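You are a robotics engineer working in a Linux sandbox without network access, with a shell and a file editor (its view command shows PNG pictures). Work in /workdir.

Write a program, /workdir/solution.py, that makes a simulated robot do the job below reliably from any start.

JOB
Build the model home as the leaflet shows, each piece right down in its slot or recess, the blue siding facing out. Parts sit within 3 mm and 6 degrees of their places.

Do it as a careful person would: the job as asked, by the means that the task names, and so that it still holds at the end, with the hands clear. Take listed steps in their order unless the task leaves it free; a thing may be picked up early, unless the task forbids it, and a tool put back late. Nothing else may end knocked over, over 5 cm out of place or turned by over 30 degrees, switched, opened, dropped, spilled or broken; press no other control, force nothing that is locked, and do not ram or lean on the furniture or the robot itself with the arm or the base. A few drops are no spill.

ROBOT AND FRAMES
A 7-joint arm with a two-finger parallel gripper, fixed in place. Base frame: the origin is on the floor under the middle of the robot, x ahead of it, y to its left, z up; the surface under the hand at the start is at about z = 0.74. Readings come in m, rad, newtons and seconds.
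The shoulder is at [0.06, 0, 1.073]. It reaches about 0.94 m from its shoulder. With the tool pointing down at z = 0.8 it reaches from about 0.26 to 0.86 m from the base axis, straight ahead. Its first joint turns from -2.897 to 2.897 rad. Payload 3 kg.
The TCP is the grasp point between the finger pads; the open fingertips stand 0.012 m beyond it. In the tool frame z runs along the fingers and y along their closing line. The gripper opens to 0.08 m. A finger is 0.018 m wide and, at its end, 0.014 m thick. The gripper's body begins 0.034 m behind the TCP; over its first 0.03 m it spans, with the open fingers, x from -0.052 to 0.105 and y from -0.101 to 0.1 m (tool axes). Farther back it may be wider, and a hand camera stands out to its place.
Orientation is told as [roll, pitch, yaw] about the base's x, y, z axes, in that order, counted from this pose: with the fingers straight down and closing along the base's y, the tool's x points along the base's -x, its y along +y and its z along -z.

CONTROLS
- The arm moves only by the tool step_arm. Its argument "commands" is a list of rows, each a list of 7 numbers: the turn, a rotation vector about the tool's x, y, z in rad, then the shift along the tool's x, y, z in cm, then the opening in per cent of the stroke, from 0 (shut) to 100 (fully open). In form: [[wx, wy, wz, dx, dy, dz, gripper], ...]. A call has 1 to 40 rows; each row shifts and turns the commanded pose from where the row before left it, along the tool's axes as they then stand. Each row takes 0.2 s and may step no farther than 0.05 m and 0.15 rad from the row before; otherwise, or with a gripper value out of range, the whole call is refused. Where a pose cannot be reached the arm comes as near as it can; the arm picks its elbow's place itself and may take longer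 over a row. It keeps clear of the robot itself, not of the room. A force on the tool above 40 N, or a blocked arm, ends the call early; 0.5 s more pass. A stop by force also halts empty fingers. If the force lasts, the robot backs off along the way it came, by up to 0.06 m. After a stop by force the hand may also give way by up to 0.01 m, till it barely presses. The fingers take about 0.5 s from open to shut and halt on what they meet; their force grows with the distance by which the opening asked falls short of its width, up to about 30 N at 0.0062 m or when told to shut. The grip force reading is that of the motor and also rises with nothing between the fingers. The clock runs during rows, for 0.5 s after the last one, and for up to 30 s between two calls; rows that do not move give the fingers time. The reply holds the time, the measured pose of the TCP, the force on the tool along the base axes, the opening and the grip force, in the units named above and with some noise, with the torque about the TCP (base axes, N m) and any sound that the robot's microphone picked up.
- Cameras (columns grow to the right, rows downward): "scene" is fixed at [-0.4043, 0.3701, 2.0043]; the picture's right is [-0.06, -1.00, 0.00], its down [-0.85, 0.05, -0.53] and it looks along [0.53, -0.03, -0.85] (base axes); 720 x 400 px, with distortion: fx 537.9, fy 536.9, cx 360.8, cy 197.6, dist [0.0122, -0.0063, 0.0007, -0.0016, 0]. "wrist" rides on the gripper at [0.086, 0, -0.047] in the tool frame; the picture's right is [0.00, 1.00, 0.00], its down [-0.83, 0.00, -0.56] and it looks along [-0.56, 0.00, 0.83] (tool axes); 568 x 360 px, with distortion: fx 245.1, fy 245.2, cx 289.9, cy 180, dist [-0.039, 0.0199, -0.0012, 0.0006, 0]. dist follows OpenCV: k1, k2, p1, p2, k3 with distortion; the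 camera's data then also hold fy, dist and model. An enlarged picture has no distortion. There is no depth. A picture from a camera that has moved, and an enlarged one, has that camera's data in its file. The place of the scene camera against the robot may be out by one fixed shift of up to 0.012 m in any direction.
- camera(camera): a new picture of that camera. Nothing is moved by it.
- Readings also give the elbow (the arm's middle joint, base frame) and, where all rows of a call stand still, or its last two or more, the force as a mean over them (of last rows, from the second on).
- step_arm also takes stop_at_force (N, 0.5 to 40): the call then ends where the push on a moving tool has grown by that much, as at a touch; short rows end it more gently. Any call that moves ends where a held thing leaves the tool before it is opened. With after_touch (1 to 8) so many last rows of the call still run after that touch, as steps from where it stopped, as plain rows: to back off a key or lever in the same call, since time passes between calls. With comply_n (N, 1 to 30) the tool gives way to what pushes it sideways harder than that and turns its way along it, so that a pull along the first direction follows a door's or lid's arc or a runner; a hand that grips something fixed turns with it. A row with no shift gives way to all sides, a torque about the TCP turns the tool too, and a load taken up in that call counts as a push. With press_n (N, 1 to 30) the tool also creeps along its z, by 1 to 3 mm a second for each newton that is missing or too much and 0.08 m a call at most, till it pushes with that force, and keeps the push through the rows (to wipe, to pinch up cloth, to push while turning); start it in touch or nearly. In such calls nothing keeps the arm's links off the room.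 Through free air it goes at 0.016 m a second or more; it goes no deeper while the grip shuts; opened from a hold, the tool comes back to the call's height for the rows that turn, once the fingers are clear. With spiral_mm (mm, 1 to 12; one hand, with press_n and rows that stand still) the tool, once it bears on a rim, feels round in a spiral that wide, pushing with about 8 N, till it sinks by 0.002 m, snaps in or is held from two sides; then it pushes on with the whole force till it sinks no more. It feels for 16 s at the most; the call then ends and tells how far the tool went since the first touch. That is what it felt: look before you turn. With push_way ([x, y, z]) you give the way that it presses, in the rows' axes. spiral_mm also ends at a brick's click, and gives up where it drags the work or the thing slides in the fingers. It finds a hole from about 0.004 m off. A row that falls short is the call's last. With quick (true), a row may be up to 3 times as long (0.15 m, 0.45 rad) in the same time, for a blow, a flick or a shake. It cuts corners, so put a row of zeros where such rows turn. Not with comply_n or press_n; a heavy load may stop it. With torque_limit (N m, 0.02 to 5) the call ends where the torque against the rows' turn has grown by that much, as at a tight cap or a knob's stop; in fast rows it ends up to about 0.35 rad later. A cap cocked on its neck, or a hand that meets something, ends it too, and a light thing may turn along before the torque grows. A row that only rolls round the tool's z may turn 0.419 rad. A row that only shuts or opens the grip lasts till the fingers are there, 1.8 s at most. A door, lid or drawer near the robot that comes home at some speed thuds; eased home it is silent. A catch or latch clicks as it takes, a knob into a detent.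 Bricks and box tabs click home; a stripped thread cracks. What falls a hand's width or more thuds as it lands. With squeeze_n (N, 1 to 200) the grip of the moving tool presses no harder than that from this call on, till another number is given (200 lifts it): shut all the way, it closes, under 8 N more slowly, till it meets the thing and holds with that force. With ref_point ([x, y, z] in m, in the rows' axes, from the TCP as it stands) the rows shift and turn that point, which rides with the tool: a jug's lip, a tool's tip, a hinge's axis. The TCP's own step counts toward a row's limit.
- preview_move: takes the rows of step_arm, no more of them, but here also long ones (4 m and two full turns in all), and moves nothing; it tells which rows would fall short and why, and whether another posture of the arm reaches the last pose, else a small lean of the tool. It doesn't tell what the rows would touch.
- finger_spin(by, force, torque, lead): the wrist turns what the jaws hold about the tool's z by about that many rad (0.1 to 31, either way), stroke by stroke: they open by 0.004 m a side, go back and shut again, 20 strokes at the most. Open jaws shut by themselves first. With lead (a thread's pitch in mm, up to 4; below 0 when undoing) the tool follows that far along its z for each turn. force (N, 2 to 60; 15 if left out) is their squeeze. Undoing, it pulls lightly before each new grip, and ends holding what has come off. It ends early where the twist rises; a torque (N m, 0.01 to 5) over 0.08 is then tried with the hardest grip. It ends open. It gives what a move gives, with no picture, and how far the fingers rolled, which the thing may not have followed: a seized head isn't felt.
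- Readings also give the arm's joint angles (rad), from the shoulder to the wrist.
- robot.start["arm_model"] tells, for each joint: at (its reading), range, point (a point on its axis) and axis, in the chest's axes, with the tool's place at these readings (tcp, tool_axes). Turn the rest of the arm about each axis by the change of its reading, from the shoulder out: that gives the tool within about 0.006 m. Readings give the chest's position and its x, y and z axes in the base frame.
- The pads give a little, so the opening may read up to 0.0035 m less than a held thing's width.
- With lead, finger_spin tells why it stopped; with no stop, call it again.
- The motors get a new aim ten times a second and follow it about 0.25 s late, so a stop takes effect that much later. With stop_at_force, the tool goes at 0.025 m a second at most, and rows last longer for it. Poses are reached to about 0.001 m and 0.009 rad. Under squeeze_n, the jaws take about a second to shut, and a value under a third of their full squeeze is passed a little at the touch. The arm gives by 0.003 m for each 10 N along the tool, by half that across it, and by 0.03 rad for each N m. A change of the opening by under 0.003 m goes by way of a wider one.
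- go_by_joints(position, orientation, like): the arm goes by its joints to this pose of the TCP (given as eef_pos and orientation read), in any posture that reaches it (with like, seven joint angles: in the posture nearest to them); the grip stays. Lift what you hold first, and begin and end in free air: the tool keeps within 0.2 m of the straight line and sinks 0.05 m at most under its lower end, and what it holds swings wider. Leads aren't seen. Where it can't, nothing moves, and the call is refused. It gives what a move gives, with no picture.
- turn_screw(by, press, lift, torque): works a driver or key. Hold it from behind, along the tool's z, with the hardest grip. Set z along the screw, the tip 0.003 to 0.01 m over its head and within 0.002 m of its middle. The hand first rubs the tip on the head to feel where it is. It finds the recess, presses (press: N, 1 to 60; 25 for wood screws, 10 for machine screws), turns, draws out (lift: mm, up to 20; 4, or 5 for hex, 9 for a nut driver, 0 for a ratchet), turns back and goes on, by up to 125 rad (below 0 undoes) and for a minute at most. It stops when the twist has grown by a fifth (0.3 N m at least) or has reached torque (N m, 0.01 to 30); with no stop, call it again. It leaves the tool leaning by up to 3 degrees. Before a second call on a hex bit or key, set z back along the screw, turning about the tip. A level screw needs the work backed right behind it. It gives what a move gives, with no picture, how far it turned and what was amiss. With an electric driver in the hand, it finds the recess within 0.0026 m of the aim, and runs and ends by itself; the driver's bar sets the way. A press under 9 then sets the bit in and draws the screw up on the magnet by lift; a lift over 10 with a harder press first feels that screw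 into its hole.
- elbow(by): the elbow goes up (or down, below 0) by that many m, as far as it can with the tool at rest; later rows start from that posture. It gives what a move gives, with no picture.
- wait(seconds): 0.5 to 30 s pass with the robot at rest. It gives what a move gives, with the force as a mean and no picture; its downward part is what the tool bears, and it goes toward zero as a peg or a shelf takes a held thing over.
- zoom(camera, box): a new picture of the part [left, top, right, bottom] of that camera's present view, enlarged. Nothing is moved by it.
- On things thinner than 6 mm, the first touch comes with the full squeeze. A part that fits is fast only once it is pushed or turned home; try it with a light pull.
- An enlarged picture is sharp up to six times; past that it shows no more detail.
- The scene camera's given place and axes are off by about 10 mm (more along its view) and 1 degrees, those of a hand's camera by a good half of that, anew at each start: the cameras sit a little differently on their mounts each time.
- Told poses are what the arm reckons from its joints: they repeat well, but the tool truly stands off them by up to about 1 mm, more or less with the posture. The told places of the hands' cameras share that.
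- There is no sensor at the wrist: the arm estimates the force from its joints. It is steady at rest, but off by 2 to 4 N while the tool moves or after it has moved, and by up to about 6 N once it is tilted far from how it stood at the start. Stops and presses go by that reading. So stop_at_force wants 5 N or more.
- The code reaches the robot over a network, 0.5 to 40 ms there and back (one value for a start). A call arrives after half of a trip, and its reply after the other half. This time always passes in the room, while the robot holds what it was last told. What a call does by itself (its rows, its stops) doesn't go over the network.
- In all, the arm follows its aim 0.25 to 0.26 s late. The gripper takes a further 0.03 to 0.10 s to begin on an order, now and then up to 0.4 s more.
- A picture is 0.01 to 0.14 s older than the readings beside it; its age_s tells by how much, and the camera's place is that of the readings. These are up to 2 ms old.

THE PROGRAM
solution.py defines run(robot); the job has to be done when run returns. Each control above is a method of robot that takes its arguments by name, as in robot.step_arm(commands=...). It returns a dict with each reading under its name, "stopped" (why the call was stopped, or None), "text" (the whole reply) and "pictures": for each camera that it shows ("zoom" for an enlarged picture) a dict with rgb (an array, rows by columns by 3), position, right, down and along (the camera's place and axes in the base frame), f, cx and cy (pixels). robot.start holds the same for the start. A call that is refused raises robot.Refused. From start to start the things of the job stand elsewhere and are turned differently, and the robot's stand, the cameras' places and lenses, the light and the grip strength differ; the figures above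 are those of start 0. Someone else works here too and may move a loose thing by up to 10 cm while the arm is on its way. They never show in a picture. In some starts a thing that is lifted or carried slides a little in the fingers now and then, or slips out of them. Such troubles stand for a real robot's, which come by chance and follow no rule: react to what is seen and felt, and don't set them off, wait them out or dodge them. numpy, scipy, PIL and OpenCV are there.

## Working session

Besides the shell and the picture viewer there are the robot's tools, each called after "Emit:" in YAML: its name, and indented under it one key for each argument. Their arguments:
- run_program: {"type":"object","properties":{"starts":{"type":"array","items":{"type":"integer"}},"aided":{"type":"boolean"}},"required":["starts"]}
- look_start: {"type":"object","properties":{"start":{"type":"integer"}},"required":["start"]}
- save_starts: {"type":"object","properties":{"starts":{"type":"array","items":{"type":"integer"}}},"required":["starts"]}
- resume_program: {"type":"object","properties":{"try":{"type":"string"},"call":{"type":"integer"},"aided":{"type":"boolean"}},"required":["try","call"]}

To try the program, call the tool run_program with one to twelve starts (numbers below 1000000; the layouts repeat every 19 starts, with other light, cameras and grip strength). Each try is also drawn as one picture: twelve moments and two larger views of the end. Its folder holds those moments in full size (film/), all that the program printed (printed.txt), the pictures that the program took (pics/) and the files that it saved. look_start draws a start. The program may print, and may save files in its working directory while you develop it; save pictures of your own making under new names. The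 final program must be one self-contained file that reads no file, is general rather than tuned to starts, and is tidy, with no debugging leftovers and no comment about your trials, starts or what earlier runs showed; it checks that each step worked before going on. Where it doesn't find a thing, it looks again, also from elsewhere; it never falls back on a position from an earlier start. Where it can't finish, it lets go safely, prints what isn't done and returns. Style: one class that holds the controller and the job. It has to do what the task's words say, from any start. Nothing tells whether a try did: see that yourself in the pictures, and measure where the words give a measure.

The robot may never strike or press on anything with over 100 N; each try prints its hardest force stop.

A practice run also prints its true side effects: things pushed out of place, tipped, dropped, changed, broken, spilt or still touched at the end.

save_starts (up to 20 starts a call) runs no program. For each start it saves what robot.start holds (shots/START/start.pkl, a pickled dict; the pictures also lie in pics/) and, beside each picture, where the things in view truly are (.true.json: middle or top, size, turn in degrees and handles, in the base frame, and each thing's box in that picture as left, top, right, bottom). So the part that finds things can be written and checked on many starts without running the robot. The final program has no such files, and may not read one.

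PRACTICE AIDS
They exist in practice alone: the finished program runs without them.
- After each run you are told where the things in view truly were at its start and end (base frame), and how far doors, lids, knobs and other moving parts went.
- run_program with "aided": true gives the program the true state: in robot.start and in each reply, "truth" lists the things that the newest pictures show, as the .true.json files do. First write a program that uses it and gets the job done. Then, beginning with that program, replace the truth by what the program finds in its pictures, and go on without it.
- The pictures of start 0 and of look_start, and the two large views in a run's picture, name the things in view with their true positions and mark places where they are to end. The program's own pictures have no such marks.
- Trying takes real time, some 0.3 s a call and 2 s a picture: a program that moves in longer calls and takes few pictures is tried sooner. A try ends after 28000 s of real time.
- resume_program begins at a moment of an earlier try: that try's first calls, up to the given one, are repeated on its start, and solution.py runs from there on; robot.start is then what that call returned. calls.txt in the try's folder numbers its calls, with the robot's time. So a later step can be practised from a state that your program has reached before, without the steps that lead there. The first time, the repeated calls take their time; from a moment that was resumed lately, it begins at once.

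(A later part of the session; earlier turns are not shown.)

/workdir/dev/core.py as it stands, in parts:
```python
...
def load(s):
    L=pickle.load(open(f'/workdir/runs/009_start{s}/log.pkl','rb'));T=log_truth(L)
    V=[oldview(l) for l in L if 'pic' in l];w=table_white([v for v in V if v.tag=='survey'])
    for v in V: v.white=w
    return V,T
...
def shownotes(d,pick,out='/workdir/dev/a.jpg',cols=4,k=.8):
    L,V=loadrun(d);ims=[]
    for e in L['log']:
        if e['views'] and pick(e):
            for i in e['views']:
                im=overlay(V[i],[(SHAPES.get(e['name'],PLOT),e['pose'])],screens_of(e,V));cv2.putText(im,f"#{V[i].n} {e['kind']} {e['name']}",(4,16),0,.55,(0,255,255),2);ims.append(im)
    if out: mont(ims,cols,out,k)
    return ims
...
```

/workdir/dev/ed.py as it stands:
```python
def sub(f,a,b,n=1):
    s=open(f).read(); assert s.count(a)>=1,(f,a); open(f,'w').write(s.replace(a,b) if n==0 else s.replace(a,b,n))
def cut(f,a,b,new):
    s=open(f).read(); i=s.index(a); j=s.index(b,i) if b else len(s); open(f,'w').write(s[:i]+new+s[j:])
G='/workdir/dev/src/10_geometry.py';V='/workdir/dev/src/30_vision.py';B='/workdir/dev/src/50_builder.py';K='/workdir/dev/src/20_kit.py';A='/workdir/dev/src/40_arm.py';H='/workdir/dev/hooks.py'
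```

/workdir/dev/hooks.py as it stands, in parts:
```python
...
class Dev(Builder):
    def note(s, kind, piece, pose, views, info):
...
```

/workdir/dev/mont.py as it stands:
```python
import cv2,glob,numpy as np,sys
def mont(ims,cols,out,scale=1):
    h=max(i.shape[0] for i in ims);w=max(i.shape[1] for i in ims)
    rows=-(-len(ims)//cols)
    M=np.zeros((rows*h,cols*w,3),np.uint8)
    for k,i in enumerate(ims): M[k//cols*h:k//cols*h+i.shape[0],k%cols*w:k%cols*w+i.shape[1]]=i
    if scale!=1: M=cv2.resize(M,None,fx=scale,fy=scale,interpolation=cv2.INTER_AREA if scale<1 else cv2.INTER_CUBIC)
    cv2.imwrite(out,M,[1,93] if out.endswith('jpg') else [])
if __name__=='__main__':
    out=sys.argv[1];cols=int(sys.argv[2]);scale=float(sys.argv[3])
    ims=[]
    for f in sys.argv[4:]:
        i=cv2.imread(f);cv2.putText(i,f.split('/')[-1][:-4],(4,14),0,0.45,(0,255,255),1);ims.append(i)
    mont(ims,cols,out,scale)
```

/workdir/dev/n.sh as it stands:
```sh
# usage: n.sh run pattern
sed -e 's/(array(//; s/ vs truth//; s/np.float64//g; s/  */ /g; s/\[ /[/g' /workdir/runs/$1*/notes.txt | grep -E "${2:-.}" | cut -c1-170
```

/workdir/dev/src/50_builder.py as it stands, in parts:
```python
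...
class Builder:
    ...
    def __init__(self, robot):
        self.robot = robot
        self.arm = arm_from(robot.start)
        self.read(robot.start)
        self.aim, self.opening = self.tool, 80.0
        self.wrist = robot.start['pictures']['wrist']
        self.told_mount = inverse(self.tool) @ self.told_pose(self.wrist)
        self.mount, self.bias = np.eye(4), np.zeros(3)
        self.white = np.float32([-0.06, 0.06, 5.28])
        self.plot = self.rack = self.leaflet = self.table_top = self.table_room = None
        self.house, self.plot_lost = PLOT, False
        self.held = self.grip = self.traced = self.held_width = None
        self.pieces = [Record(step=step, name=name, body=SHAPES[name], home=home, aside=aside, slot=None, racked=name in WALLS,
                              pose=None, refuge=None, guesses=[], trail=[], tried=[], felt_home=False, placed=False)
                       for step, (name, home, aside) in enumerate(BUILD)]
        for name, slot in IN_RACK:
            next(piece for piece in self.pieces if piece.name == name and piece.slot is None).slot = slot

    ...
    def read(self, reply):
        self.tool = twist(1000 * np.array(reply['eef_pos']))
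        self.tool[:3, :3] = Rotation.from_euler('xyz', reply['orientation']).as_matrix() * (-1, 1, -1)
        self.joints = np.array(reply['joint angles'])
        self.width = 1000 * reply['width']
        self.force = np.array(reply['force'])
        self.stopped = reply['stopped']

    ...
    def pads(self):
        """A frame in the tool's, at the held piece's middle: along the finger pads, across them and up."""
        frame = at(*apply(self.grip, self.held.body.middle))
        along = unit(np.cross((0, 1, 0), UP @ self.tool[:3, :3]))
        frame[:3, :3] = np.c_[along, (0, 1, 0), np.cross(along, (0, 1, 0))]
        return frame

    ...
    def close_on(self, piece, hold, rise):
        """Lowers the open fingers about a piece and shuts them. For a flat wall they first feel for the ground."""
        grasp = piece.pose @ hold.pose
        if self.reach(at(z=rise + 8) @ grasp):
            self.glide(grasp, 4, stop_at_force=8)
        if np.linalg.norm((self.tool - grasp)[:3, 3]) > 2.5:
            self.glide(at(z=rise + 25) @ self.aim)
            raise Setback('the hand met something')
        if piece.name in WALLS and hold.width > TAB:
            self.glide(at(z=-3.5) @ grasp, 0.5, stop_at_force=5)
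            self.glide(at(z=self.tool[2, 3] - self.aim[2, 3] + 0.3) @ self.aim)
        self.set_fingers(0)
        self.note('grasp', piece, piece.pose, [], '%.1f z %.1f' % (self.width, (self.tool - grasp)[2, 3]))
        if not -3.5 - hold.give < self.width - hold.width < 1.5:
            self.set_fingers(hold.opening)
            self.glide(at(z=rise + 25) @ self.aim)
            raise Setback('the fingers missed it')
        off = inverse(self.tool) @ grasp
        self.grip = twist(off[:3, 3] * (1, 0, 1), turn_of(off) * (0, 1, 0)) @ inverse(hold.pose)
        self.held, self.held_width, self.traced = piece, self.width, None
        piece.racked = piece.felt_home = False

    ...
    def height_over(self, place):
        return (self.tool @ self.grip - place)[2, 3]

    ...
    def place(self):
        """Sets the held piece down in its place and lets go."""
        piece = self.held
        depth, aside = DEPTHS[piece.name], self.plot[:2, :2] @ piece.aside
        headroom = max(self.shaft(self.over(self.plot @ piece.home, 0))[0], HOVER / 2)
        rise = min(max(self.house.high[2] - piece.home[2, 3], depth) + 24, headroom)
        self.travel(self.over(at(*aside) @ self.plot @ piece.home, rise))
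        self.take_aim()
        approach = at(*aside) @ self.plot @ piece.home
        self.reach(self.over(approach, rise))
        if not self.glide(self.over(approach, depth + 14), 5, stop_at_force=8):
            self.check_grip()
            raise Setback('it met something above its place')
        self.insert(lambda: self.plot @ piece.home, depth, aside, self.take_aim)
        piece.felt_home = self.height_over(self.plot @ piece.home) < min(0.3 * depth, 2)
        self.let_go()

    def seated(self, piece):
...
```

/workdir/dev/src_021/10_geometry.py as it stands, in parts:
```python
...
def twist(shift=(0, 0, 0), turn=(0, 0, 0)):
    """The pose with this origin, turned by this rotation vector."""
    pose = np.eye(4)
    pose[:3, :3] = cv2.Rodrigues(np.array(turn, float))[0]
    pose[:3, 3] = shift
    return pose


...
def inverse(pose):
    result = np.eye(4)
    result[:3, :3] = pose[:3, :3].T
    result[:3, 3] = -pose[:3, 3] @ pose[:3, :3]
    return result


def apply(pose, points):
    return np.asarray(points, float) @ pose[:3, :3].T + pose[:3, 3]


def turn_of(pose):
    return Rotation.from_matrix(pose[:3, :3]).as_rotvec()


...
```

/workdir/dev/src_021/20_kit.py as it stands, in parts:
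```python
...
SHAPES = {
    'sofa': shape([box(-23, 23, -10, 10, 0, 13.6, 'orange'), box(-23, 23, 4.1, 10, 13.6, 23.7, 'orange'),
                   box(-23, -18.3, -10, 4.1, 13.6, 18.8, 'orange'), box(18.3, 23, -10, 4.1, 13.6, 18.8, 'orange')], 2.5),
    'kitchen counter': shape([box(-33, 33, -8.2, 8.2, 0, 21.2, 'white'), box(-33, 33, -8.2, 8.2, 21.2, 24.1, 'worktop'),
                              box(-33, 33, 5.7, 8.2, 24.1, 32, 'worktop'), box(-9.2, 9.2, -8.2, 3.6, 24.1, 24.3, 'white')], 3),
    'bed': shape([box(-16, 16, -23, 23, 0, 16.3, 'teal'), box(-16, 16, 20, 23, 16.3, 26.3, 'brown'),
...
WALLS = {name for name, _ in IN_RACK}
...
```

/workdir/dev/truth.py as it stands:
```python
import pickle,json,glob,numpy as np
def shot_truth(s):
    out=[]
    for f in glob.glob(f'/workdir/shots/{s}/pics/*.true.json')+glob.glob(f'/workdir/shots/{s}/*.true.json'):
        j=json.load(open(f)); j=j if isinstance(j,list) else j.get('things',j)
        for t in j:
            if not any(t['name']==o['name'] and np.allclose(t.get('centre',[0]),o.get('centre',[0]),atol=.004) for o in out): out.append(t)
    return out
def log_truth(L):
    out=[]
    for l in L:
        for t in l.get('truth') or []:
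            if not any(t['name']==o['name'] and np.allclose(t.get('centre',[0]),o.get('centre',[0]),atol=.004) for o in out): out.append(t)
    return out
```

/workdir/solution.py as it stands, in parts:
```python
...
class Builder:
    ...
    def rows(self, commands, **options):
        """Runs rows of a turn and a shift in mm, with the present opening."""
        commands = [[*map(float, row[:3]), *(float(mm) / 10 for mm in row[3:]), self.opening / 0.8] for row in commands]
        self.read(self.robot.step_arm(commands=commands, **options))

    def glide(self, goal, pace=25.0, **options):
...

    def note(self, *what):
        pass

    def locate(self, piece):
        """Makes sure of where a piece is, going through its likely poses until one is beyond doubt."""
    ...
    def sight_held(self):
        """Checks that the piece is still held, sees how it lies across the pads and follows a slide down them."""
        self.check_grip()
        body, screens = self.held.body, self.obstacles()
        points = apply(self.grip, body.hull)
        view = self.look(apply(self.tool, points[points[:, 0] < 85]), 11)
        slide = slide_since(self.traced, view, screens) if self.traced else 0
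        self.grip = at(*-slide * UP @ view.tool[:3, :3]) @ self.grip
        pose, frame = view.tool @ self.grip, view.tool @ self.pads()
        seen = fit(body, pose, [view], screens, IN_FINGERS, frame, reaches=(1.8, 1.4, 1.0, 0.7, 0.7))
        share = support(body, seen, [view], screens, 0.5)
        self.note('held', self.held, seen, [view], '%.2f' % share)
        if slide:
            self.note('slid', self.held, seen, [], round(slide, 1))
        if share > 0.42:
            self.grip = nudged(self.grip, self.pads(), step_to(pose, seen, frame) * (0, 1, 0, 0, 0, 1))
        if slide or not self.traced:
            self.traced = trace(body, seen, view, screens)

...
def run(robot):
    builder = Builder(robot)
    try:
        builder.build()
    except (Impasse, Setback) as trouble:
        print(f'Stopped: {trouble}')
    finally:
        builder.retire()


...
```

```bash
cd /workdir; for s in 155 157 153; do echo == $s; sh dev/n.sh 021_start$s 'plot|spiral|entry' | awk '{ if ($0 ~ /moved/) { match($0,/moved \[[^]]*\]/); s=substr($0,RSTART+7,RLENGTH-8); split(s,a," "); if (a[1]*a[1]+a[2]*a[2]>4) {print prev; print $0} } else prev=$0 }'; done; tail -qn1 runs/021*/notes.txt | cut -c1-80
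```

```text
== 155
#131 t206 spiral bed -0.1 [-1. -3.9 1.4] off [-1.4 -2.8 -0.1] [0. -10. -5.]
#140 t216 plot plot 0.59 0.89 [-0.5 -0.1 -0. ] yaw 0.1 tilt 0 moved [1.7 -2.2 -0.1] [1. 0. -10.]
== 157
#76 t117 spiral sofa -0.6 [-0.1 0.6 1.6] off [2.9 1.9 -0.6] [-10. 0. -7.]
#86 t132 plot plot 0.41 0.74 [0.5 -0.3 0.1] yaw 0.1 tilt 0 moved [-0.5 -2.6 0.1] [-0. -1. -7.]
#111 t176 spiral kitchen counter -0.4 [0.1 3.3 -0.7] off [3.6 3. -0.4] [-7. 1. -14.]
#121 t191 plot plot 0.43 0.73 [-0.3 -0.8 0. ] yaw 0.6 tilt 0 moved [-0.5 -2.3 0. ] [-0. -0. -11.]
#144 t223 spiral bed -0.5 [0.9 2.1 0.3] off [5.2 -1.5 -0.6] [10. 7. 9.]
#153 t235 plot plot 0.30 0.81 [0. -0.3 -0.1] yaw 0.4 tilt 0 moved [0.3 -3.8 -0.1] [-0. -0. 15.]
== 153
#94 t138 spiral kitchen counter 0.0 [1.7 0.4 0.1] off [-2.8 2. 0. ] [-12. 0. -8.]
#103 t150 plot plot 0.69 0.88 [0.6 -0. 0.1] yaw 0.3 tilt 0 moved [1.3 -3.1 0.1] [0. -0. -6.]
#339 t512 entry end wall (0, 0) off [0.2 -0.2 12.4] [1. -1. -1.]
#366 t552 plot plot 0.62 0.85 [-1.2 -1.1 0.3] yaw 0.4 tilt 0 moved [-2. -1. 0.3] [0. 1. 0.]
real 2407s cpu 114s rss 329 sim 858s calls 589 pics 186 mount [-2.9 -5.7  4. ] [
real 2379s cpu 88s rss 337 sim 864s calls 581 pics 188 mount [7.5 4.7 9.8] [ 5.3
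real 2321s cpu 84s rss 337 sim 806s calls 567 pics 182 mount [-1.7 -1.9 -5.1] [-
real 2515s cpu 109s rss 335 sim 907s calls 604 pics 193 mount [ 2.1 -6.5  9.2] [
real 2520s cpu 122s rss 337 sim 932s calls 611 pics 192 mount [-6.   4.4  6.3] [
real 2598s cpu 110s rss 338 sim 976s calls 635 pics 198 mount [-5.1 -0.2  9. ] [
real 2592s cpu 103s rss 336 sim 924s calls 643 pics 205 mount [ 2.  -2.4  9.2] [
real 2562s cpu 103s rss 337 sim 937s calls 628 pics 198 mount [1.3 4.  7.5] [ 4.
real 2564s cpu 91s rss 336 sim 906s calls 604 pics 195 mount [0.3 1.9 2.8] [ 2.9
real 2482s cpu 92s rss 335 sim 912s calls 616 pics 192 mount [-6.7  1.3 -6.1] [ 
real 2252s cpu 82s rss 329 sim 807s calls 561 pics 183 mount [-2.2  3.5 -6.1] [-
real 2422s cpu 106s rss 335 sim 873s calls 575 pics 188 mount [ 2.4  5.1 10.1] [
```

```bash
cd /workdir; sh dev/n.sh 021_start156 '^#(3[2-7][0-9]|40[0-9]|41[0-9]) ' | grep -E 'held|plot|entry|down' | head -50; export OMP_NUM_THREADS=1; python3 - <<'EOF'
exec(open('/workdir/dev/core.py').read())
shownotes('021_start156',lambda e:e['n'] in (325,334,335,342,343,367,412,413),cols=4,k=.9)
EOF
```

```text
#325 t471 held end wall 0.71 [-2. 1.7 0.9] yaw -0.9 tilt 1 by [0. -1.6 0.9] [1. 1. -7.]
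#330 t479 held end wall 0.77 [1.5 -0.1 0.4] yaw -0.2 tilt 0 by [-0.2 -0.1 0.4] [-0. 2. -2.]
#331 t479 plot plot 0.74 0.84 [-1. 0.2 -0.1] yaw -0.1 tilt 0 moved [-0.4 -1.4 -0.1] [0. 0. 3.]
#334 t484 held end wall 0.85 [2.4 -0.5 0.3] yaw -0.1 tilt 0 by [-0.1 -0.1 0.1] [-1. 4. 0.]
#335 t484 plot plot 0.90 0.82 [-1. 0.6 0.2] yaw -0.1 tilt 0 moved [0. 0.4 0.2] [-0. 1. -0.]
#337 t489 down end wall 0.8 True off [4.3 6.3 10.8] [-2. 2. 0.]
#339 t491 entry end wall (0, 0) off [0.3 0.1 13. ] [-2. 2. 0.]
#340 t493 down end wall 10.9 True off [-0. 0.1 10.9] [-2. 2. 0.]
#342 t494 held end wall 0.81 [2.3 -0.4 0.9] yaw -0.1 tilt 0 by [-0.1 0.1 0.1] [-1. 4. 1.]
#343 t494 plot plot 0.91 0.82 [-1.2 0.5 0.6] yaw -0.1 tilt 0 moved [-0.3 -0.1 0.6] [-0. 1. -0.]
#344 t496 entry end wall (-0.8, 0) off [2.6 -0.2 16.8] [0. 105. 3.]
#347 t499 held end wall 0.89 [2.2 -0.4 0.2] yaw 0.0 tilt 6 by [-0. -0. -0.] [-1. 5. 0.]
#348 t499 plot plot 0.73 0.70 [-1.4 0.7 0.4] yaw -0.2 tilt 0 moved [-0.1 0.2 0.4] [0. 1. -1.]
#349 t500 entry end wall (1.3, 0.9) off [2.8 0.5 17. ] [0. 105. 4.]
#352 t503 held end wall 0.89 [1.7 -0.1 0.6] yaw 0.1 tilt 6 by [-0.1 0. 0.2] [-2. 3. 1.]
#353 t503 plot plot 0.81 0.72 [-1.4 0.5 0.5] yaw -0.2 tilt 0 moved [-0.1 -0.1 0.5] [0. 1. -0.]
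#354 t504 entry end wall (-1.3, -0.9) off [2.1 -0.5 17.3] [0. 105. 6.]
#357 t507 held end wall 0.90 [1.9 -0.1 0.8] yaw 0.1 tilt 6 by [-0.2 0. 0.3] [-2. -0. 0.]
#358 t507 plot plot 0.81 0.73 [-1.4 0.6 0.5] yaw -0.3 tilt 0 moved [0. 0. 0.5] [0. 1. -1.]
#359 t508 entry end wall (1.3, -0.9) off [2.2 -0.6 17.6] [-0. 105. -2.]
#362 t511 held end wall 0.89 [1.7 -0.5 0.4] yaw -0.4 tilt 6 by [-0.1 0. 0.2] [-2. 2. -0.]
#363 t511 plot plot 0.83 0.65 [-1.2 0.6 0.5] yaw -0.2 tilt 0 moved [0.1 0. 0.5] [0. 1. 1.]
#364 t512 entry end wall (-1.3, 0.9) off [2.5 0.7 16.8] [-0. 105. -3.]
#367 t515 held end wall 0.89 [1.5 -0.5 0.7] yaw -0.4 tilt 6 by [-0.1 -0. 0.2] [-2. 2. 0.]
#368 t515 plot plot 0.80 0.70 [-1.2 0.9 0.4] yaw -0.2 tilt 0 moved [0.1 0.3 0.4] [0. 0. 1.]
#369 t516 entry end wall (3, 0) off [1.3 -0.5 17. ] [-0. 105. -4.]
#372 t519 held end wall 0.90 [1.6 -0.3 0.3] yaw -0.4 tilt 6 by [-0.1 0. 0.3] [-2. 2. -0.]
#373 t519 plot plot 0.89 0.81 [-1.4 0.4 0.6] yaw -0.2 tilt 0 moved [-0.3 -0.5 0.6] [0. 0. -1.]
#374 t520 entry end wall (-3, 0) off [2. -0.5 16.7] [-0. 105. -3.]
#403 t571 held end wall 0.78 [-0.9 2.2 0.8] yaw -0.5 tilt 1 by [-0.3 1.5 0.7] [-4. 3. -3.]
#408 t581 held end wall 0.99 [0.6 -0.7 1.1] yaw -0.3 tilt 0 by [-0.5 -0.1 1.1] [-3. 0. -1.]
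#409 t581 plot plot 0.50 0.80 [-0.2 -1. 0. ] yaw -0.0 tilt 0 moved [1.2 -1.4 0. ] [1. 1. 4.]
#412 t586 held end wall 1.00 [0.8 -1.3 1.3] yaw 0.1 tilt 0 by [-0.6 -0. 1.2] [-3. -1. -0.]
#413 t586 plot plot 0.88 0.80 [0.1 -1.5 -0.1] yaw -0.0 tilt 0 moved [0.2 -0.6 -0.1] [0. 0. -0.]
#415 t591 down end wall 0.2 True off [-4.4 -6.4 10.2] [-2. -0. 2.]
#417 t594 entry end wall (0, 0) off [-0.1 -0. 13. ] [-2. -0. 2.]
#418 t599 down end wall 0.0 True off [0.2 -0.1 0. ] [-2. -0. 2.]
#419 t601 down end wall 0.0 True off [0.1 -0.2 0. ] [-2. 2. 2.]
```

View /workdir/dev/a.jpg

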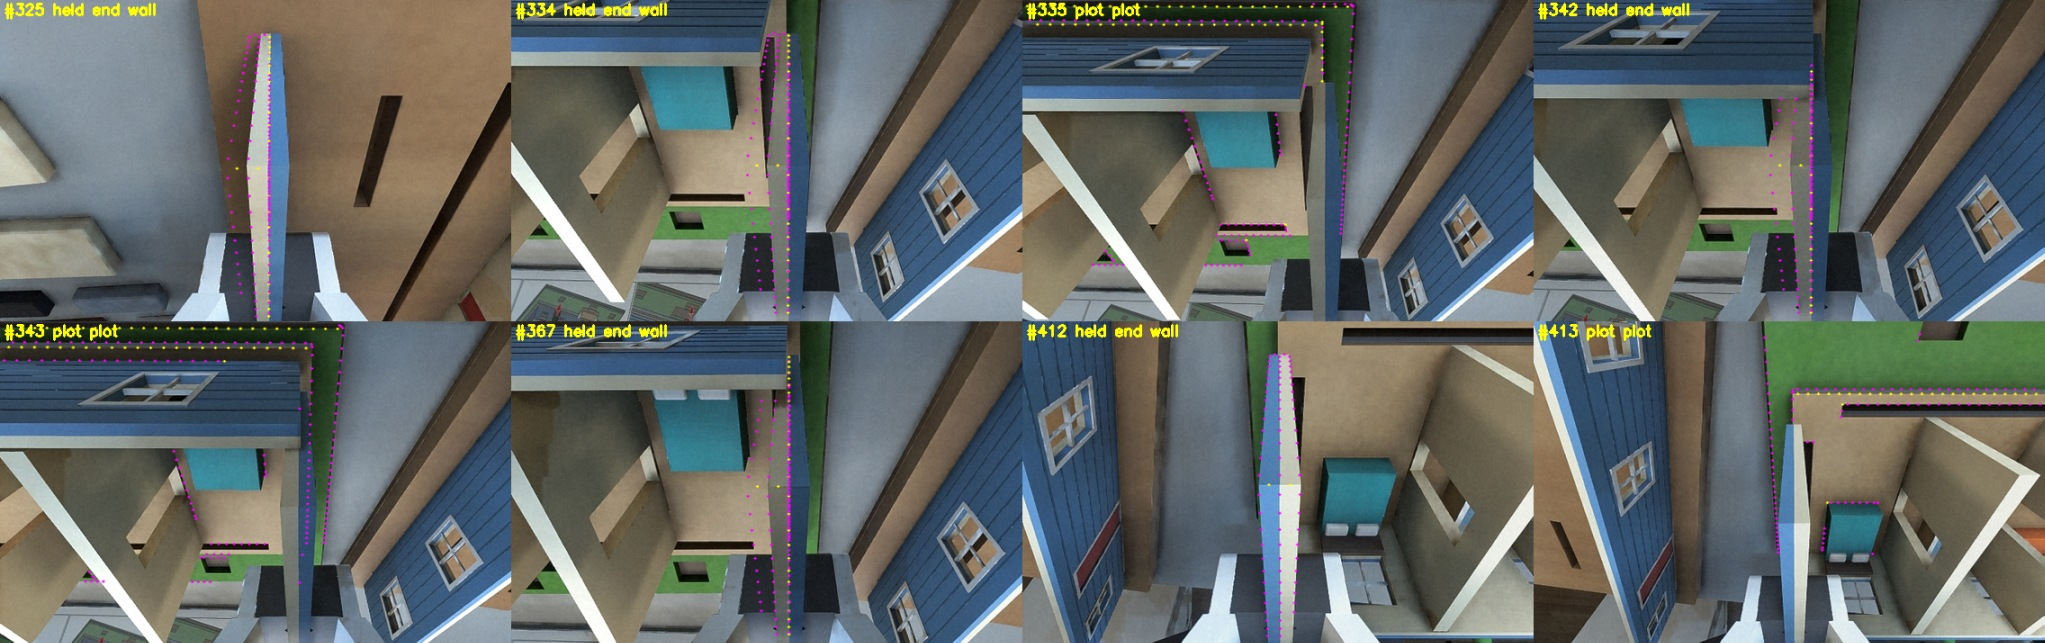

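```bash
cd /workdir; export OMP_NUM_THREADS=1; cat > /tmp/t5.py <<'EOF'
exec(open('/workdir/dev/core.py').read())
np.set_printoptions(precision=1)
for d in sorted(glob.glob('runs/019*')+glob.glob('runs/02[01]*')):
    log=pickle.load(open(d+'/log.pkl','rb'))['log'];out=[]
    for i,e in enumerate(log):
        if e['kind']=='entry' and log[i-1]['kind'] in('plot','gauge') and e['info']==(0,0):
            out.append(e['name'][0]+'%.1f'%apply(e['grip'],SHAPES[e['name']].middle*(1,0 if e['name'] in WALLS else 1,1))[1])
    print(d[-12:],' '.join(out))
EOF
python3 /tmp/t5.py
```

```text
019_start116 s0.0 k0.3 b0.3 b0.2 p0.1 p0.1 w0.1 e0.1 e0.0 d-0.1 r0.4 p0.4 s-0.1 t0.8 t0.1
019_start117 s-0.1 k-0.2 b-0.2 b-0.1 p-0.2 p-0.2 w-0.3 e-0.2 e-0.2 d-0.3 r-0.1 p-0.0 s-0.1 t-0.1 t-0.3
019_start118 s0.7 k0.6 b0.6 b0.2 p0.5 p0.5 w0.5 e0.4 e0.5 d0.4 r0.4 p0.6 s0.1 t0.5 t0.5
019_start119 s-0.4 k-0.3 b-0.3 b-0.2 p-0.3 p-0.4 w-0.4 e-0.5 e-0.4 e-0.3 d-0.3 r-0.3 p-0.3 s-0.2 t-0.2 t-0.3
019_start120 s0.9 k0.5 b0.7 b0.6 p0.7 p0.5 w0.7 e0.6 e0.7 d0.7 p0.6 s1.1 t0.6 t0.4 t0.6
019_start121 s0.5 k0.6 b0.8 b0.7 p0.5 p0.7 w1.0 e0.8 e0.7 d0.9
019_start122 s0.2 k-0.2 b0.2 b0.0 p0.2 p0.1 w0.1 e-0.3 e-0.3 d-0.4 r-0.3 p0.2 s0.2 t0.2 t0.2
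019_start123 s1.2 k0.9 b1.1 b1.1 p0.9 p0.9 w0.8 e1.1 e1.0 d0.9 r1.0 p1.0 s1.4 t0.9 t1.1
019_start124 s-0.4 k-0.4 b-0.3 b-0.3 p-0.3 p-0.4 w-0.5 e-0.3 e-0.4 d-0.5 r-0.3 p-0.3 s-0.3 t-0.1 t-0.3 t0.0
019_start126 s-0.6 k-0.6 b-0.8 b-0.7 p-0.7 p-0.7 w-0.7 e-0.7 e-0.6 d-0.7 r-0.8 p-0.7 s-0.9 t-0.7 t-0.7
019_start129 s1.2 k1.3 b1.4 b1.2 p1.3 p1.2 w1.3 e1.3 e1.2 d1.4 r2.0
019_start131 s-0.2 k0.1 b-0.1 b-0.0 p-0.1 p-0.4 w-0.3 e-0.3 e0.0 d-0.5 r-0.2 p-0.0 s-0.0 t-0.0 t-0.1
020_start125 s-0.0 k0.5 b0.7 b0.6 p0.6 p0.5 w1.1 e0.6 e0.8 d0.9 r0.7 p0.6 s0.8 t0.4 t0.8
020_start127 s-0.2 k-0.0 b-0.0 b0.0 p0.1 p-0.0 w-0.1 e0.1 e0.0 d-0.0 r-0.1 p0.0 s-0.4 t0.1 t0.1
020_start128 s-1.0 k-0.2 b-0.5
020_start130 s-1.1 k-0.7 b-1.0
020_start132 s0.2 k0.3 b0.1 b0.2 p0.3 p0.1 w0.1 e-0.0 e-0.2 d-0.1 r0.1 p0.2 s0.2 t0.1 t0.2
020_start133 s-0.7 k-0.7 b-0.9 b-0.7 p-0.8 p-0.7 w-0.8 e-0.7 e-0.8 d-0.8 r-0.8 p-0.8 s-0.3 t-0.8 t-0.7
020_start134 
020_start135 s-0.5 k-0.3 b-0.3 b-0.4 p-0.5 p-0.4 w-0.5 e-0.3 e-0.4 d-0.5 r-0.5 p-0.4 s0.0 t-0.4 t-0.4
020_start138 s-0.3 k-0.3 b0.0 b0.0 p0.0 p0.4 w0.1 e0.4 e0.0 d0.2 r0.1 p0.1 s0.1 t-0.1 t0.0
020_start140 s0.4 k0.3 b0.4 b0.2 p0.2 p0.3 w0.1 e0.3 e0.2 d-0.0 r0.3 p0.2 s0.3 t0.2 t0.2
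020_start145 s1.1 k1.2 b1.0 b0.9 p0.9 p0.9 w0.9 e1.0 e0.8 d0.8 r1.1 p0.9 s0.9 t1.0 t1.0
020_start148 s-0.1 k0.0 b0.1 b0.0 p0.0 p0.0 w0.0 e0.1 e-0.1 d0.2 r-0.0 p0.1 s0.0 t0.1 t0.1
021_start150 s-0.7 k-0.5 b-0.7 b-0.5 p-0.7 p-0.8 w-0.8 e-0.6 e-0.7 d-0.8 r-0.6 p-0.4 s-0.4 t-0.4 t-0.6
021_start151 s-0.3 k-0.3 b-0.2 b-0.3 p-0.1 p0.0 w0.5 e-0.2 e0.0 d1.0 r0.1 p-0.3 s-0.3 t-0.1 t-0.3
021_start152 s0.2 k0.2 b-0.1 b-0.1 p-0.1 p-0.1 w-0.3 e-0.3 e-0.1 d-0.1 r-0.2 p0.0 s0.5 t-0.1 t-0.2
021_start153 s0.2 k0.6 b0.3 b0.4 p0.2 p0.2 w0.3 e0.3 e0.3 d0.3 r-0.0 p0.3 s0.2 t0.2 t0.4
021_start154 s-0.1 k-0.1 b-0.2 b-0.2 p-0.3 p-0.3 w-1.0 e-0.4 e-0.6 d-1.1 r-0.7 p-0.2 s0.4 t-0.2 t-0.2
021_start155 s0.6 k0.4 b0.3 b0.3 p0.2 p0.3 w-0.2 e0.0 e-0.1 d-0.5 r0.2 p0.3 s0.3 t0.4 t0.4
021_start156 s1.7 k0.0 b1.4 b1.5 p1.4 p1.4 w1.5 e1.4 e-1.8 e-1.7 e1.4 d1.4 r1.4 p1.3 s1.1 t1.4 t1.4
021_start157 s0.3 k0.2 b0.2 b0.3 p0.3 p0.3 w0.2 e0.3 e0.4 d0.3 r0.3 p0.4 s0.4 t0.3 t0.4
021_start158 s0.5 k0.4 b0.4 b0.3 p0.3 p0.2 w0.2 e0.3 e0.1 d0.1 p0.3 s0.8 t0.3 t0.4
021_start159 s0.7 k0.3 b0.4 b0.5 p0.5 p0.2 w0.0 e0.3 e0.1 d-0.0 r0.3 p0.5 s0.8 t0.4 t0.5
021_start160 s-0.2 k-0.4 b-0.3 b-0.2 p-0.4 p-0.3 w-0.4 e-0.3 e-0.3 d-0.4 r-0.4 p-0.3 s-0.3 t-0.3 t-0.3
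021_start161 s0.9 k0.8 b0.9 b0.9 p0.8 p0.8 w0.9 e0.9 e0.9 d0.9 r0.7 p0.9 s1.1 t0.9 t0.8
```

```bash
cd /workdir; export OMP_NUM_THREADS=1; cat > /tmp/e.py <<'EOF'
exec(open('/workdir/dev/ed.py').read())
sub(B,"self.grip = twist(off[:3, 3] * (1, 0, 1), turn_of(off) * (0, 1, 0)) @ inverse(hold.pose)","self.grip = twist((off[0, 3], np.median(self.centres or 0), off[2, 3]), turn_of(off) * (0, 1, 0)) @ inverse(hold.pose)")
sub(B,"        self.held = self.grip = self.traced = self.held_width = None\n","        self.held = self.grip = self.traced = self.held_width = None\n        self.centres = []  # where, across the pads, the camera saw the middle of each piece that went in\n")
sub(B,"""        piece.felt_home = self.height_over(self.plot @ piece.home) < min(0.3 * depth, 2)
""","""        piece.felt_home = self.height_over(self.plot @ piece.home) < min(0.3 * depth, 2)
        self.centres.append(self.pads()[1, 3])
""")
EOF
python3 /tmp/e.py; sh dev/n.sh 021_start157 '^#([0-9][0-9]|1[0-5][0-9]) ' | grep -v examine | head -60; grep -c spiral runs/021*/notes.txt
```

```text
#18 t14 guess plot [-3.9 0.3 0. ] yaw -0.2 tilt 0
#37 t41 calibrate plot 7 [-0.5 -0.4 0. ] yaw -0.4 tilt 0
#44 t69 pick sofa 0.13 merit 23.2 tilt 0.00 side 0 final True [88.1 -44.5 -0.1] yaw -4.8 tilt 0
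#44 >>> sofa: it has moved
#58 t90 pick sofa 0.93 merit 22.4 tilt 0.00 side 0 final True [0.7 -0.1 -0.2] yaw 0.0 tilt 0
#61 t94 grasp sofa 19.6 z -0.1
#62 t94 held sofa 0.84 [1.4 1.4 -0.4] yaw -0.0 tilt 0 by [0.7 0.2 -0.4] [0. 13. -0.]
#68 t103 held sofa 0.83 [-0.4 -1.7 -0.5] yaw 0.4 tilt 0 by [0.6 0.1 -0.2] [1. 19. -1.]
#69 t103 plot plot 0.97 0.89 [0.1 -0.7 0.2] yaw -0.5 tilt 0 moved [0.6 -0.2 0.2] [-1. -2. -1.]
#72 t106 held sofa 0.78 [0.1 -1.9 -0.3] yaw 0.4 tilt 0 by [-0.2 -0. -0.3] [0. -5. -0.]
#73 t106 plot plot 0.97 0.89 [-0. -0.7 0.2] yaw -0.5 tilt 0 moved [-0.1 -0. 0.2] [-0. -2. 0.]
#74 t108 entry sofa (0, 0) off [-0.5 0.6 7.2] [2. 1. -2.]
#75 t110 down sofa 3.2 True off [-0.1 0.6 3.2] [2. 1. -2.]
#76 t117 spiral sofa -0.6 [-0.1 0.6 1.6] off [2.9 1.9 -0.6] [-10. 0. -7.]
#77 t119 down sofa -0.6 False off [2.8 1.8 -0.6] [-10. 1. -7.]
#86 t132 plot plot 0.41 0.74 [0.5 -0.3 0.1] yaw 0.1 tilt 0 moved [-0.5 -2.6 0.1] [-0. -1. -7.]
#86 t132 inspect sofa lift -0.6 shift 1.0 tilt 0.6 off [-0.3 -1. -0.8] [-10. 1. 2.]
#93 t147 pick kitchen counter 0.96 merit 23.2 tilt 0.00 side 0 final True [0.5 0.3 0. ] yaw -0.5 tilt 0
#97 t152 grasp kitchen counter 16.8 z 0.4
#98 t152 held kitchen counter 0.90 [0.7 0.2 1. ] yaw -0.2 tilt 0 by [0.2 0.3 0.8] [1. -21. -7.]
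#103 t161 held kitchen counter 0.90 [0.5 -0.8 -0.4] yaw -0.1 tilt 0 by [-0.3 -0.1 0. ] [0. 12. -1.]
#104 t161 plot plot 0.97 0.89 [0.5 -0.6 0.3] yaw 0.2 tilt 0 moved [0. -0.3 0.3] [-0. -1. 1.]
#107 t164 held kitchen counter 0.88 [0.5 -0.8 0.2] yaw -0.7 tilt 0 by [-0.4 -0. 0.1] [0. 14. -2.]
#108 t164 plot plot 0.97 0.89 [0.2 -0.5 0.1] yaw 0.2 tilt 0 moved [-0.3 0.1 0.1] [-1. -0. 1.]
#109 t166 entry kitchen counter (0, 0) off [-0.6 0.3 7.5] [2. -2. 1.]
#110 t169 down kitchen counter 2.8 True off [-0.2 0.2 2.8] [2. -4. 1.]
#111 t176 spiral kitchen counter -0.4 [0.1 3.3 -0.7] off [3.6 3. -0.4] [-7. 1. -14.]
#112 t178 down kitchen counter -0.6 False off [3.1 2.9 -0.6] [-5. 3. -14.]
#121 t191 plot plot 0.43 0.73 [-0.3 -0.8 0. ] yaw 0.6 tilt 0 moved [-0.5 -2.3 0. ] [-0. -0. -11.]
#121 t191 inspect kitchen counter lift -0.4 shift 0.8 tilt 0.3 off [0.3 -0.7 -0.6] [-4. 3. 7.]
#128 t200 pick bed 0.88 merit 24.1 tilt 0.00 side 0 final True [0. -0.9 0.1] yaw 0.3 tilt 0
#131 t204 grasp bed 31.2 z 0.1
#132 t204 held bed 0.77 [0.4 -0.8 0. ] yaw 0.2 tilt 0 by [0.4 0.2 -0.3] [-1. -8. -0.]
#136 t208 held bed 0.86 [0.1 -0.8 -0.4] yaw -0.4 tilt 0 by [0.7 0.1 -0.4] [-0. -10. 0.]
#137 t208 plot plot 0.86 0.79 [-0.1 -0.8 -0.2] yaw 0.6 tilt 0 moved [0.2 0. -0.2] [0. 0. 0.]
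#140 t212 held bed 0.80 [0.8 -0.4 -0. ] yaw -0.5 tilt 0 by [0.5 -0. -0.4] [-0. -9. 0.]
#141 t212 plot plot 0.91 0.83 [-0.2 -0.5 0.1] yaw 0.6 tilt 0 moved [-0.1 0.3 0.1] [0. 1. 0.]
#142 t213 entry bed (0, 0) off [0.8 0.4 7.8] [0. -3. -0.]
#143 t215 down bed 3.9 True off [1.2 0.5 3.9] [0. -3. -0.]
#144 t223 spiral bed -0.5 [0.9 2.1 0.3] off [5.2 -1.5 -0.6] [10. 7. 9.]
#145 t225 down bed -0.6 True off [5.3 -1.4 -0.7] [10. 7. 9.]
#153 t235 plot plot 0.30 0.81 [0. -0.3 -0.1] yaw 0.4 tilt 0 moved [0.3 -3.8 -0.1] [-0. -0. 15.]
#153 t235 inspect bed lift -0.1 shift 0.4 tilt 0.7 off [0.3 0.2 -0.4] [-6. 10. -4.]
runs/021_start150/notes.txt:0
runs/021_start151/notes.txt:0
runs/021_start152/notes.txt:0
runs/021_start153/notes.txt:1
runs/021_start154/notes.txt:0
runs/021_start155/notes.txt:3
runs/021_start156/notes.txt:1
runs/021_start157/notes.txt:3
runs/021_start158/notes.txt:2
runs/021_start159/notes.txt:2
runs/021_start160/notes.txt:0
runs/021_start161/notes.txt:2
```

```bash
cd /workdir; for d in runs/01[1-9]* runs/02*; do [ -f $d/notes.txt ] || continue; if grep -q DROP $d/notes.txt; then k=D; else k=n; fi; echo "$k ${d#runs/} | $(grep -E '>>> .*(slipped|held thing)' $d/notes.txt | sed -E 's/^#([0-9]+) >>> ([a-z ]+):.*/\2/' | tr '\n' ',') | slid $(grep -c ' slid ' $d/notes.txt) | $(grep -E '>>> (Stopped|The model)' $d/notes.txt | cut -d' ' -f3-12)"; done | grep '^n' | grep -v '|  | slid 0' | cut -c1-170; ls -d runs/01[1-9]* runs/02* | cut -c6-8 | uniq -c; cat dev/drops.py | head -30
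```

```text
n 011_start57 |  | slid 33 | 
n 011_start58 |  | slid 5 | 
n 011_start59 |  | slid 17 | 
n 011_start60 |  | slid 35 | 
n 011_start62 |  | slid 6 | 
n 011_start64 |  | slid 14 | 
n 011_start65 |  | slid 37 | 
n 011_start71 |  | slid 30 | 
n 011_start72 |  | slid 2 | 
n 011_start73 |  | slid 4 | 
n 011_start74 |  | slid 9 | 
n 011_start75 |  | slid 8 | 
n 015_start58 |  | slid 64 | 
n 015_start62 |  | slid 5 | 
n 015_start64 |  | slid 2 | The model home is built.
n 015_start65 |  | slid 1 | The model home is built.
n 015_start72 | kitchen counter,steps, | slid 7 | 
n 015_start74 |  | slid 7 | 
n 015_start75 |  | slid 2 | The model home is built.
n 015_start85 |  | slid 10 | The model home is built.
n 015_start86 |  | slid 1 | 
n 015_start87 |  | slid 32 | 
n 015_start88 | porch, | slid 11 | The model home is built.
n 016_start101 | bed, | slid 0 | The model home is built.
n 016_start102 |  | slid 1 | 
n 017_start102 |  | slid 2 | The model home is built.
n 017_start107 | kitchen counter,end wall, | slid 0 | 
n 019_start116 | end wall,tree, | slid 0 | The model home is built.
n 019_start120 | bed,window wall, | slid 1 | The model home is built.
n 019_start123 |  | slid 1 | The model home is built.
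n 019_start124 | tree,tree, | slid 0 | The model home is built.
n 019_start126 |  | slid 1 | The model home is built.
n 019_start129 | porch, | slid 1 | Stopped: the roof could not be put in its place
n 020_start125 | tree,tree, | slid 0 | Stopped: given up by the hook
n 020_start127 | end wall, | slid 1 | The model home is built.
n 020_start132 | bed,end wall, | slid 0 | The model home is built.
n 020_start133 | porch, | slid 0 | The model home is built.
n 020_start138 | tree, | slid 0 | The model home is built.
n 020_start140 | partition,tree,tree, | slid 1 | The model home is built.
n 021_start155 |  | slid 1 | The model home is built.
     12 011
      1 012
      1 013
      1 014
     12 015
      8 016
     10 017
      8 018
     12 019
     12 020
     12 021
import sys,glob,re
for d in sorted(glob.glob(f'/workdir/runs/{sys.argv[1]}*')):
    cur=None;out=[]
    for l in open(d+'/notes.txt'):
        m=re.match(r'#(\d+) t(\d+) DROP (.*) z (\d+) in plot \[(.*)\]',l)
        if m: name=m[3];cur=[f'{d[-3:]} #{m[1]} {name} z{m[4]} @{",".join(str(round(float(x))) for x in m[5].split())}:'];out.append(cur);t0=int(m[2]);continue
        if cur is None: continue
        m=re.match(r'#(\d+) t(\d+) (\w+) '+name+r' (.*)',l)
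        if '>>>' in l and 'dropped by' not in l: cur.append('!'+l.split(': ')[-1].strip()[9:19].replace(' ','_'))
        if 'SKIPPED' in l: cur=None;continue
        if not m: continue
        n,t,kind,rest=m.groups()
        tr=re.search(r'vs truth \[(.*)\] yaw (\S+) tilt (\S+)',rest);err=tr and round(sum(float(x)**2 for x in tr[1].split())**.5)
        if kind=='examine': cur.append('%.1f/%s'%(max(map(float,rest.split(' vs')[0].split())),err)+(f't{tr[3]}' if tr and not any('t' in c[3:] and '/' in c for c in cur[1:]) else ''))
        if kind=='grasp': cur.append(f'G#{n}({rest.split()[0]})')
        if kind=='inspect': cur.append(f'OK{int(t)-t0}s');cur=None
    for c in out:
        c=[x for i,x in enumerate(c) if i<2 or x not in c[i-2:i]]
        print(' '.join(c)[:230])
```

```bash
cd /workdir; for r in 017_start107 019_start116 019_start120 020_start127 020_start132 020_start140; do echo == $r; grep -B4 -A3 -E '>>> (end wall|partition|window wall|door wall).*(slipped|held thing)' runs/$r/notes.txt | sed -e 's/ vs truth//; s/  */ /g' | cut -c1-150; done; sed -n 1,5p runs/017_start107/calls.txt | cut -c1-200
```

```text
== 017_start107
#368 t559 pick end wall 0.99 merit 23.6 tilt 0.00 side 0 final True [ 0. -0.2 0. ] yaw 0.4 tilt 0
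#371 t563 grasp end wall 5.5
#372 t563 held end wall 1.00 [ 0.3 -0.1 1.4] yaw 0.5 tilt 0 by [-0.5 0.2 1.3] [-4. -3. 1.]
 #375 go_by_joints ['force: [0.3, -1.2, 3.3]', 'width: 0.0', 'stopped: the held thing left the tool; the commanded pose is now the measured one']
#375 >>> end wall: the arm was stopped on its way (the held thing left the tool; the commanded pose is now the measured one)
#380 t577 examine end wall 0.24 0.36 0.13 0.37 [17.5 5.9 14. ] yaw 132.5 tilt 90
#386 t586 examine end wall 1.22 1.16 1.59 1.33 [ 48.2 -37.9 7.9] yaw 30.8 tilt 90
#390 t592 examine end wall 1.62 1.51 1.33 1.63 [ 48.4 -37.7 13.3] yaw 31.0 tilt 90
== 019_start116
#307 t471 pick end wall 0.98 merit 23.6 tilt 0.00 side 0 final True [ 1. -0.8 -0. ] yaw -0.2 tilt 0
#310 t475 grasp end wall 5.4 z 0.3
#311 t475 held end wall 0.99 [ 1.5 -0.1 1.2] yaw -0.2 tilt 0 by [-0.9 0.2 1. ] [ 1. -13. -2.]
 #314 go_by_joints ['force: [0.7, -0.7, 1.4]', 'width: 0.0', 'stopped: the held thing left the tool; the commanded pose is now the measured one']
#314 >>> end wall: the arm was stopped on its way (the held thing left the tool; the commanded pose is now the measured one)
#320 t490 examine end wall 1.09 1.09 1.04 0.73 -0.05 -0.05 0.00 1.04 1.71 1.71 0.00 1.71 0.00 [-0. -0.5 -0.6] yaw -0.6 tilt 0
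#323 t502 pick end wall 0.99 merit 23.3 tilt 0.00 side 0 final True [-0.4 -0.8 -0. ] yaw -0.6 tilt 0
#326 t506 grasp end wall 5.4 z 0.3
== 019_start120
#268 t400 pick window wall 0.97 merit 23.1 tilt 0.00 side 0 final True [-1.3 -0.7 -0. ] yaw -0.6 tilt 0
#271 t404 grasp window wall 5.6 z 0.0
#272 t404 held window wall 0.98 [-1.5 -0.4 0.1] yaw 0.2 tilt 0 by [0. 0.5 0.2] [-2. 6. -4.]
 #274 step_arm ['force: [-1.5, 0.7, 0.9]', 'width: 0.0', 'stopped in row 5: the held thing left the tool; the commanded pose is now the measured one']
#274 >>> window wall: the arm was stopped on its way (stopped in row 5: the held thing left the tool; the commanded pose is now the measured one)
#279 t414 examine window wall 0.97 0.89 0.63 0.92 0.58 0.74 0.74 0.53 1.61 1.63 1.63 0.00 0.95 [-1.7 -0.3 -0.2] yaw -0.4 tilt 0
#282 t430 pick window wall 0.65 merit 21.9 tilt 0.00 side 0 final True [-2.9 1. -0. ] yaw -0.5 tilt 0
#285 t434 grasp window wall 5.9 z -0.1
== 020_start127
#281 t407 pick end wall 0.99 merit 24.5 tilt 0.00 side 0 final True [ 0.3 -0.6 0. ] yaw -0.3 tilt 0
#284 t411 grasp end wall 5.4 z -0.1
#285 t411 held end wall 0.99 [-0. -0.6 0.4] yaw -0.4 tilt 0 by [-0.4 -0.1 0.5] [-4. -1. -1.]
 #287 step_arm ['force: [0.9, 1.3, -0.5]', 'width: 0.0', 'stopped in row 4: the held thing left the tool; the commanded pose is now the measured one']
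#287 >>> end wall: the arm was stopped on its way (stopped in row 4: the held thing left the tool; the commanded pose is now the measured one)
#292 t420 examine end wall 0.96 0.97 0.91 0.65 0.90 -0.05 0.92 -0.05 1.72 1.55 1.72 1.55 1.72 [-0.2 -0.2 0.3] yaw -0.3 tilt 0
#295 t433 pick end wall 0.99 merit 24.5 tilt 0.00 side 0 final True [-0. -0.3 0. ] yaw -0.3 tilt 0
#298 t437 grasp end wall 5.4 z 0.1
== 020_start132
#315 t460 pick end wall 0.99 merit 23.6 tilt 0.00 side 0 final True [ 0.6 -0. 0. ] yaw -0.5 tilt 0
#318 t464 grasp end wall 5.5 z 0.1
#319 t464 held end wall 1.00 [ 0.7 -0.1 0.7] yaw -0.5 tilt 0 by [-0.5 0.1 1. ] [-0. -5. -2.]
 #322 go_by_joints ['force: [-0.7, -0.5, -0.6]', 'width: 0.0', 'stopped: the held thing left the tool; the commanded pose is now the measured one']
#322 >>> end wall: the arm was stopped on its way (the held thing left the tool; the commanded pose is now the measured one)
#327 t478 examine end wall 0.39 0.41 1.71 0.68 1.06 1.56 0.69 0.57 0.00 1.49 0.00 0.00 1.13 [0.4 0.7 0.4] yaw 0.4 tilt 0
#331 t490 examine end wall 1.75 1.58 [0.8 0.6 0.5] yaw 0.2 tilt 0
#335 t498 pick end wall 0.99 merit 24.1 tilt 0.00 side 0? final True [0.8 0.2 0.5] yaw 0.1 tilt 0
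== 020_start140
#180 t270 pick partition 0.99 merit 24.8 tilt 0.00 side 0 final True [-1.4 0.3 0. ] yaw -0.1 tilt 0
#183 t274 grasp partition 5.5 z 0.3
#184 t274 held partition 0.98 [-0.8 0.1 1.1] yaw -0.6 tilt 0 by [-0.5 0.2 0.9] [-1. -4. -5.]
 #186 step_arm ['force: [-1.1, 1.3, -1.0]', 'width: 0.0', 'stopped in row 5: the held thing left the tool; the commanded pose is now the measured one'
#186 >>> partition: the arm was stopped on its way (stopped in row 5: the held thing left the tool; the commanded pose is now the measured one)
#191 t284 examine partition 1.36 1.30 0.98 -0.05 -0.05 0.69 0.69 1.75 1.76 1.81 1.75 0.00 [-1.5 0.1 -0.8] yaw -0.3 tilt 0
#194 t294 pick partition 1.00 merit 24.8 tilt 0.00 side 0 final True [-0.7 -0.1 0. ] yaw -0.3 tilt 0
#197 t298 grasp partition 5.5 z -0.0
1 0.9 s step_arm
2 2.2 s step_arm
3 3.6 s go_by_joints
4 5.0 s go_by_joints
5 5.0 s zoom
```

```bash
cd /workdir; python3 dev/drops.py 018 | grep -E 'wall|partition'; echo; python3 dev/drops.py 017 | grep -E 'wall|partition'; cat dev/cases.py
```

```text
108 #237 partition z101 @78,196: 0.9/114t0 1.6/160 !no_way_to_ 0.9/151 0.9/289 1.0/292 0.8/290 1.0/282 0.9/284 0.5/104 0.9/251 1.2/237 1.0/289 1.1/427 1.1/302 !no_way_to_ 1.2/237 1.1/237 1.0/217 1.1/241 0.6/105 0.9/285 0.9/288 0.7
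108 #630 end wall z109 @-83,175: 1.7/81t69 1.6/79 !no_way_to_ 1.8/79 1.7/77 1.7/78 !all_could_
109 #531 end wall z107 @263,-86: 1.3/152t90 1.2/135 1.6/1 !no_way_to_ 1.7/1 1.6/1 1.7/1 1.8/1 1.7/1 1.7/0 !all_could_
110 #246 window wall z108 @-12,88: 1.5/1t0 OK10s
111 #385 partition z96 @36,-209: 1.2/114t0 1.6/79 !no_way_to_ 0.9/79 0.6/223 0.8/220 0.6/161 0.8/131 0.9/200 1.0/202 0.7/324 0.6/312 0.9/331 0.9/196 1.0/220 !tion_was_n
111 #521 window wall z120 @-9,63: 1.0/8t12 1.4/4 1.2/32 1.6/2 G#548(5.4) 2.1/1 OK170s
112 #490 partition z95 @-271,-46: 1.7/1t0 !no_way_to_ 1.7/1 1.7/2 !tion_could
113 #275 window wall z120 @-60,77: 1.1/59t90 0.9/19 1.1/1 1.4/1 1.2/246 1.5/257 1.2/247 0.9/270 1.2/261 1.0/258 0.9/265 1.0/58 0.9/69 1.4/1 0.9/906 1.2/857 !no_way_to_ !by_the_hoo
113 #401 end wall z108 @-143,20: 1.6/1t0 OK8s
113 #454 end wall z120 @113,33: 1.2/204t180 1.3/197 1.4/204 1.0/191 1.4/308 1.4/305 !no_way_to_ 1.5/300 1.5/316 1.6/318 !no_way_to_ 1.4/313 0.9/352 0.7/254 0.6/287 0.6/197 0.9/365 1.2/697 1.4/700 0.9/713 1.2/502 1.3/370 1.1/492 G#
114 #415 end wall z108 @-143,21: 1.4/0t0 OK7s
114 #472 end wall z108 @258,-62: 0.9/346t90 1.1/401 0.6/380 1.2/418 0.8/398 0.9/360 1.2/112 1.1/117 1.2/116 1.3/317 1.1/361 0.8/214 1.1/86 1.3/75 1.1/76 !no_way_to_ 1.2/116 0.8/208 0.8/192 0.9/143 0.7/217 0.0/442 1.0/149 1.0/155 0
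114 #741 door wall z120 @42,-41: 1.4/1t19 1.4/155 1.5/156 !no_way_to_ 1.5/158 1.5/159 1.5/158 1.4/158 1.4/162 1.5/164 !no_way_to_ 1.5/166 1.5/155 1.5/154 !wall_could
115 #294 window wall z120 @-16,88: 1.3/6t5 1.5/158 0.7/159 1.3/2 1.1/2 1.3/5 0.9/241 0.8/268 0.9/253 0.9/252 1.0/257 0.8/382 0.8/275 1.0/251 0.9/275 0.8/618 1.3/120 1.3/29 0.9/566 OK485s
115 #453 end wall z108 @-143,21: 1.4/1t90 1.4/1 !no_way_to_ 1.4/10 1.4/1 0.9/176 0.6/49 0.6/72 0.7/136 0.7/275 1.0/73 1.1/68 0.8/145 1.1/17 1.1/302 1.0/178 !no_way_to_ 1.4/1 !all_could_

import re
def drop_cases(batch,walls=True):
    out=[]
    for d in sorted(glob.glob(f'/workdir/runs/{batch}*')):
        for l in open(d+'/notes.txt'):
            m=re.match(r'#(\d+) t(\d+) DROP (.*) z (\d+)',l)
            if m and (m[3] in WALLS)==walls: out.append((os.path.basename(d),int(m[1]),m[3]))
    return out
```

```bash
cd /workdir; export OMP_NUM_THREADS=1; cat > /tmp/e.py <<'EOF'
exec(open('/workdir/dev/ed.py').read())
sub(B,"""        if slide:
            self.note('slid', self.held, seen, [], round(slide, 1))
""","""        self.note('slid', self.held, seen, [], round(slide, 1)) if slide else 0
""")
sub(B,"""    def note(self, *what):
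        pass

""","")
sub(B,"""        self.read(self.robot.step_arm(commands=commands, **options))
""","""        self.read(self.robot.step_arm(commands=commands, **options))
""")
sub(B,"except (Impasse, Setback) as trouble:","except (Impasse, Setback, robot.Refused) as trouble:")
EOF
python3 /tmp/e.py; cat > dev/mk.sh <<'EOF'
cd /workdir; cat dev/src/[0-8]*.py > solution.py
if [ "$1" != final ]; then cat dev/hooks.py >> solution.py; else sed -i '/^ *self\.note(/d' solution.py; fi
python3 -m py_compile solution.py && wc -l solution.py; rm -rf __pycache__
EOF
sed -i 's/^exec(open/exec(open/' dev/core.py; echo "Builder.note=lambda s,*a:None" >> dev/core.py; sh dev/mk.sh final; python3 dev/names.py; grep -n 'note' solution.py; awk 'length>125' solution.py | wc -l; awk 'length>130 {print FILENAME": "FNR": "length}' solution.py; python3 -m pyflakes solution.py 2>&1 | head
```

```text
1889 solution.py
undefined set()
unused ['run']
no attr set()
1792:        """After a setback: notes where a lost piece may have fallen or puts a held one back, and finds a moved plot."""
16
solution.py: 351: 139
solution.py: 422: 141
solution.py: 1565: 131
python3.13: No module named pyflakes
```

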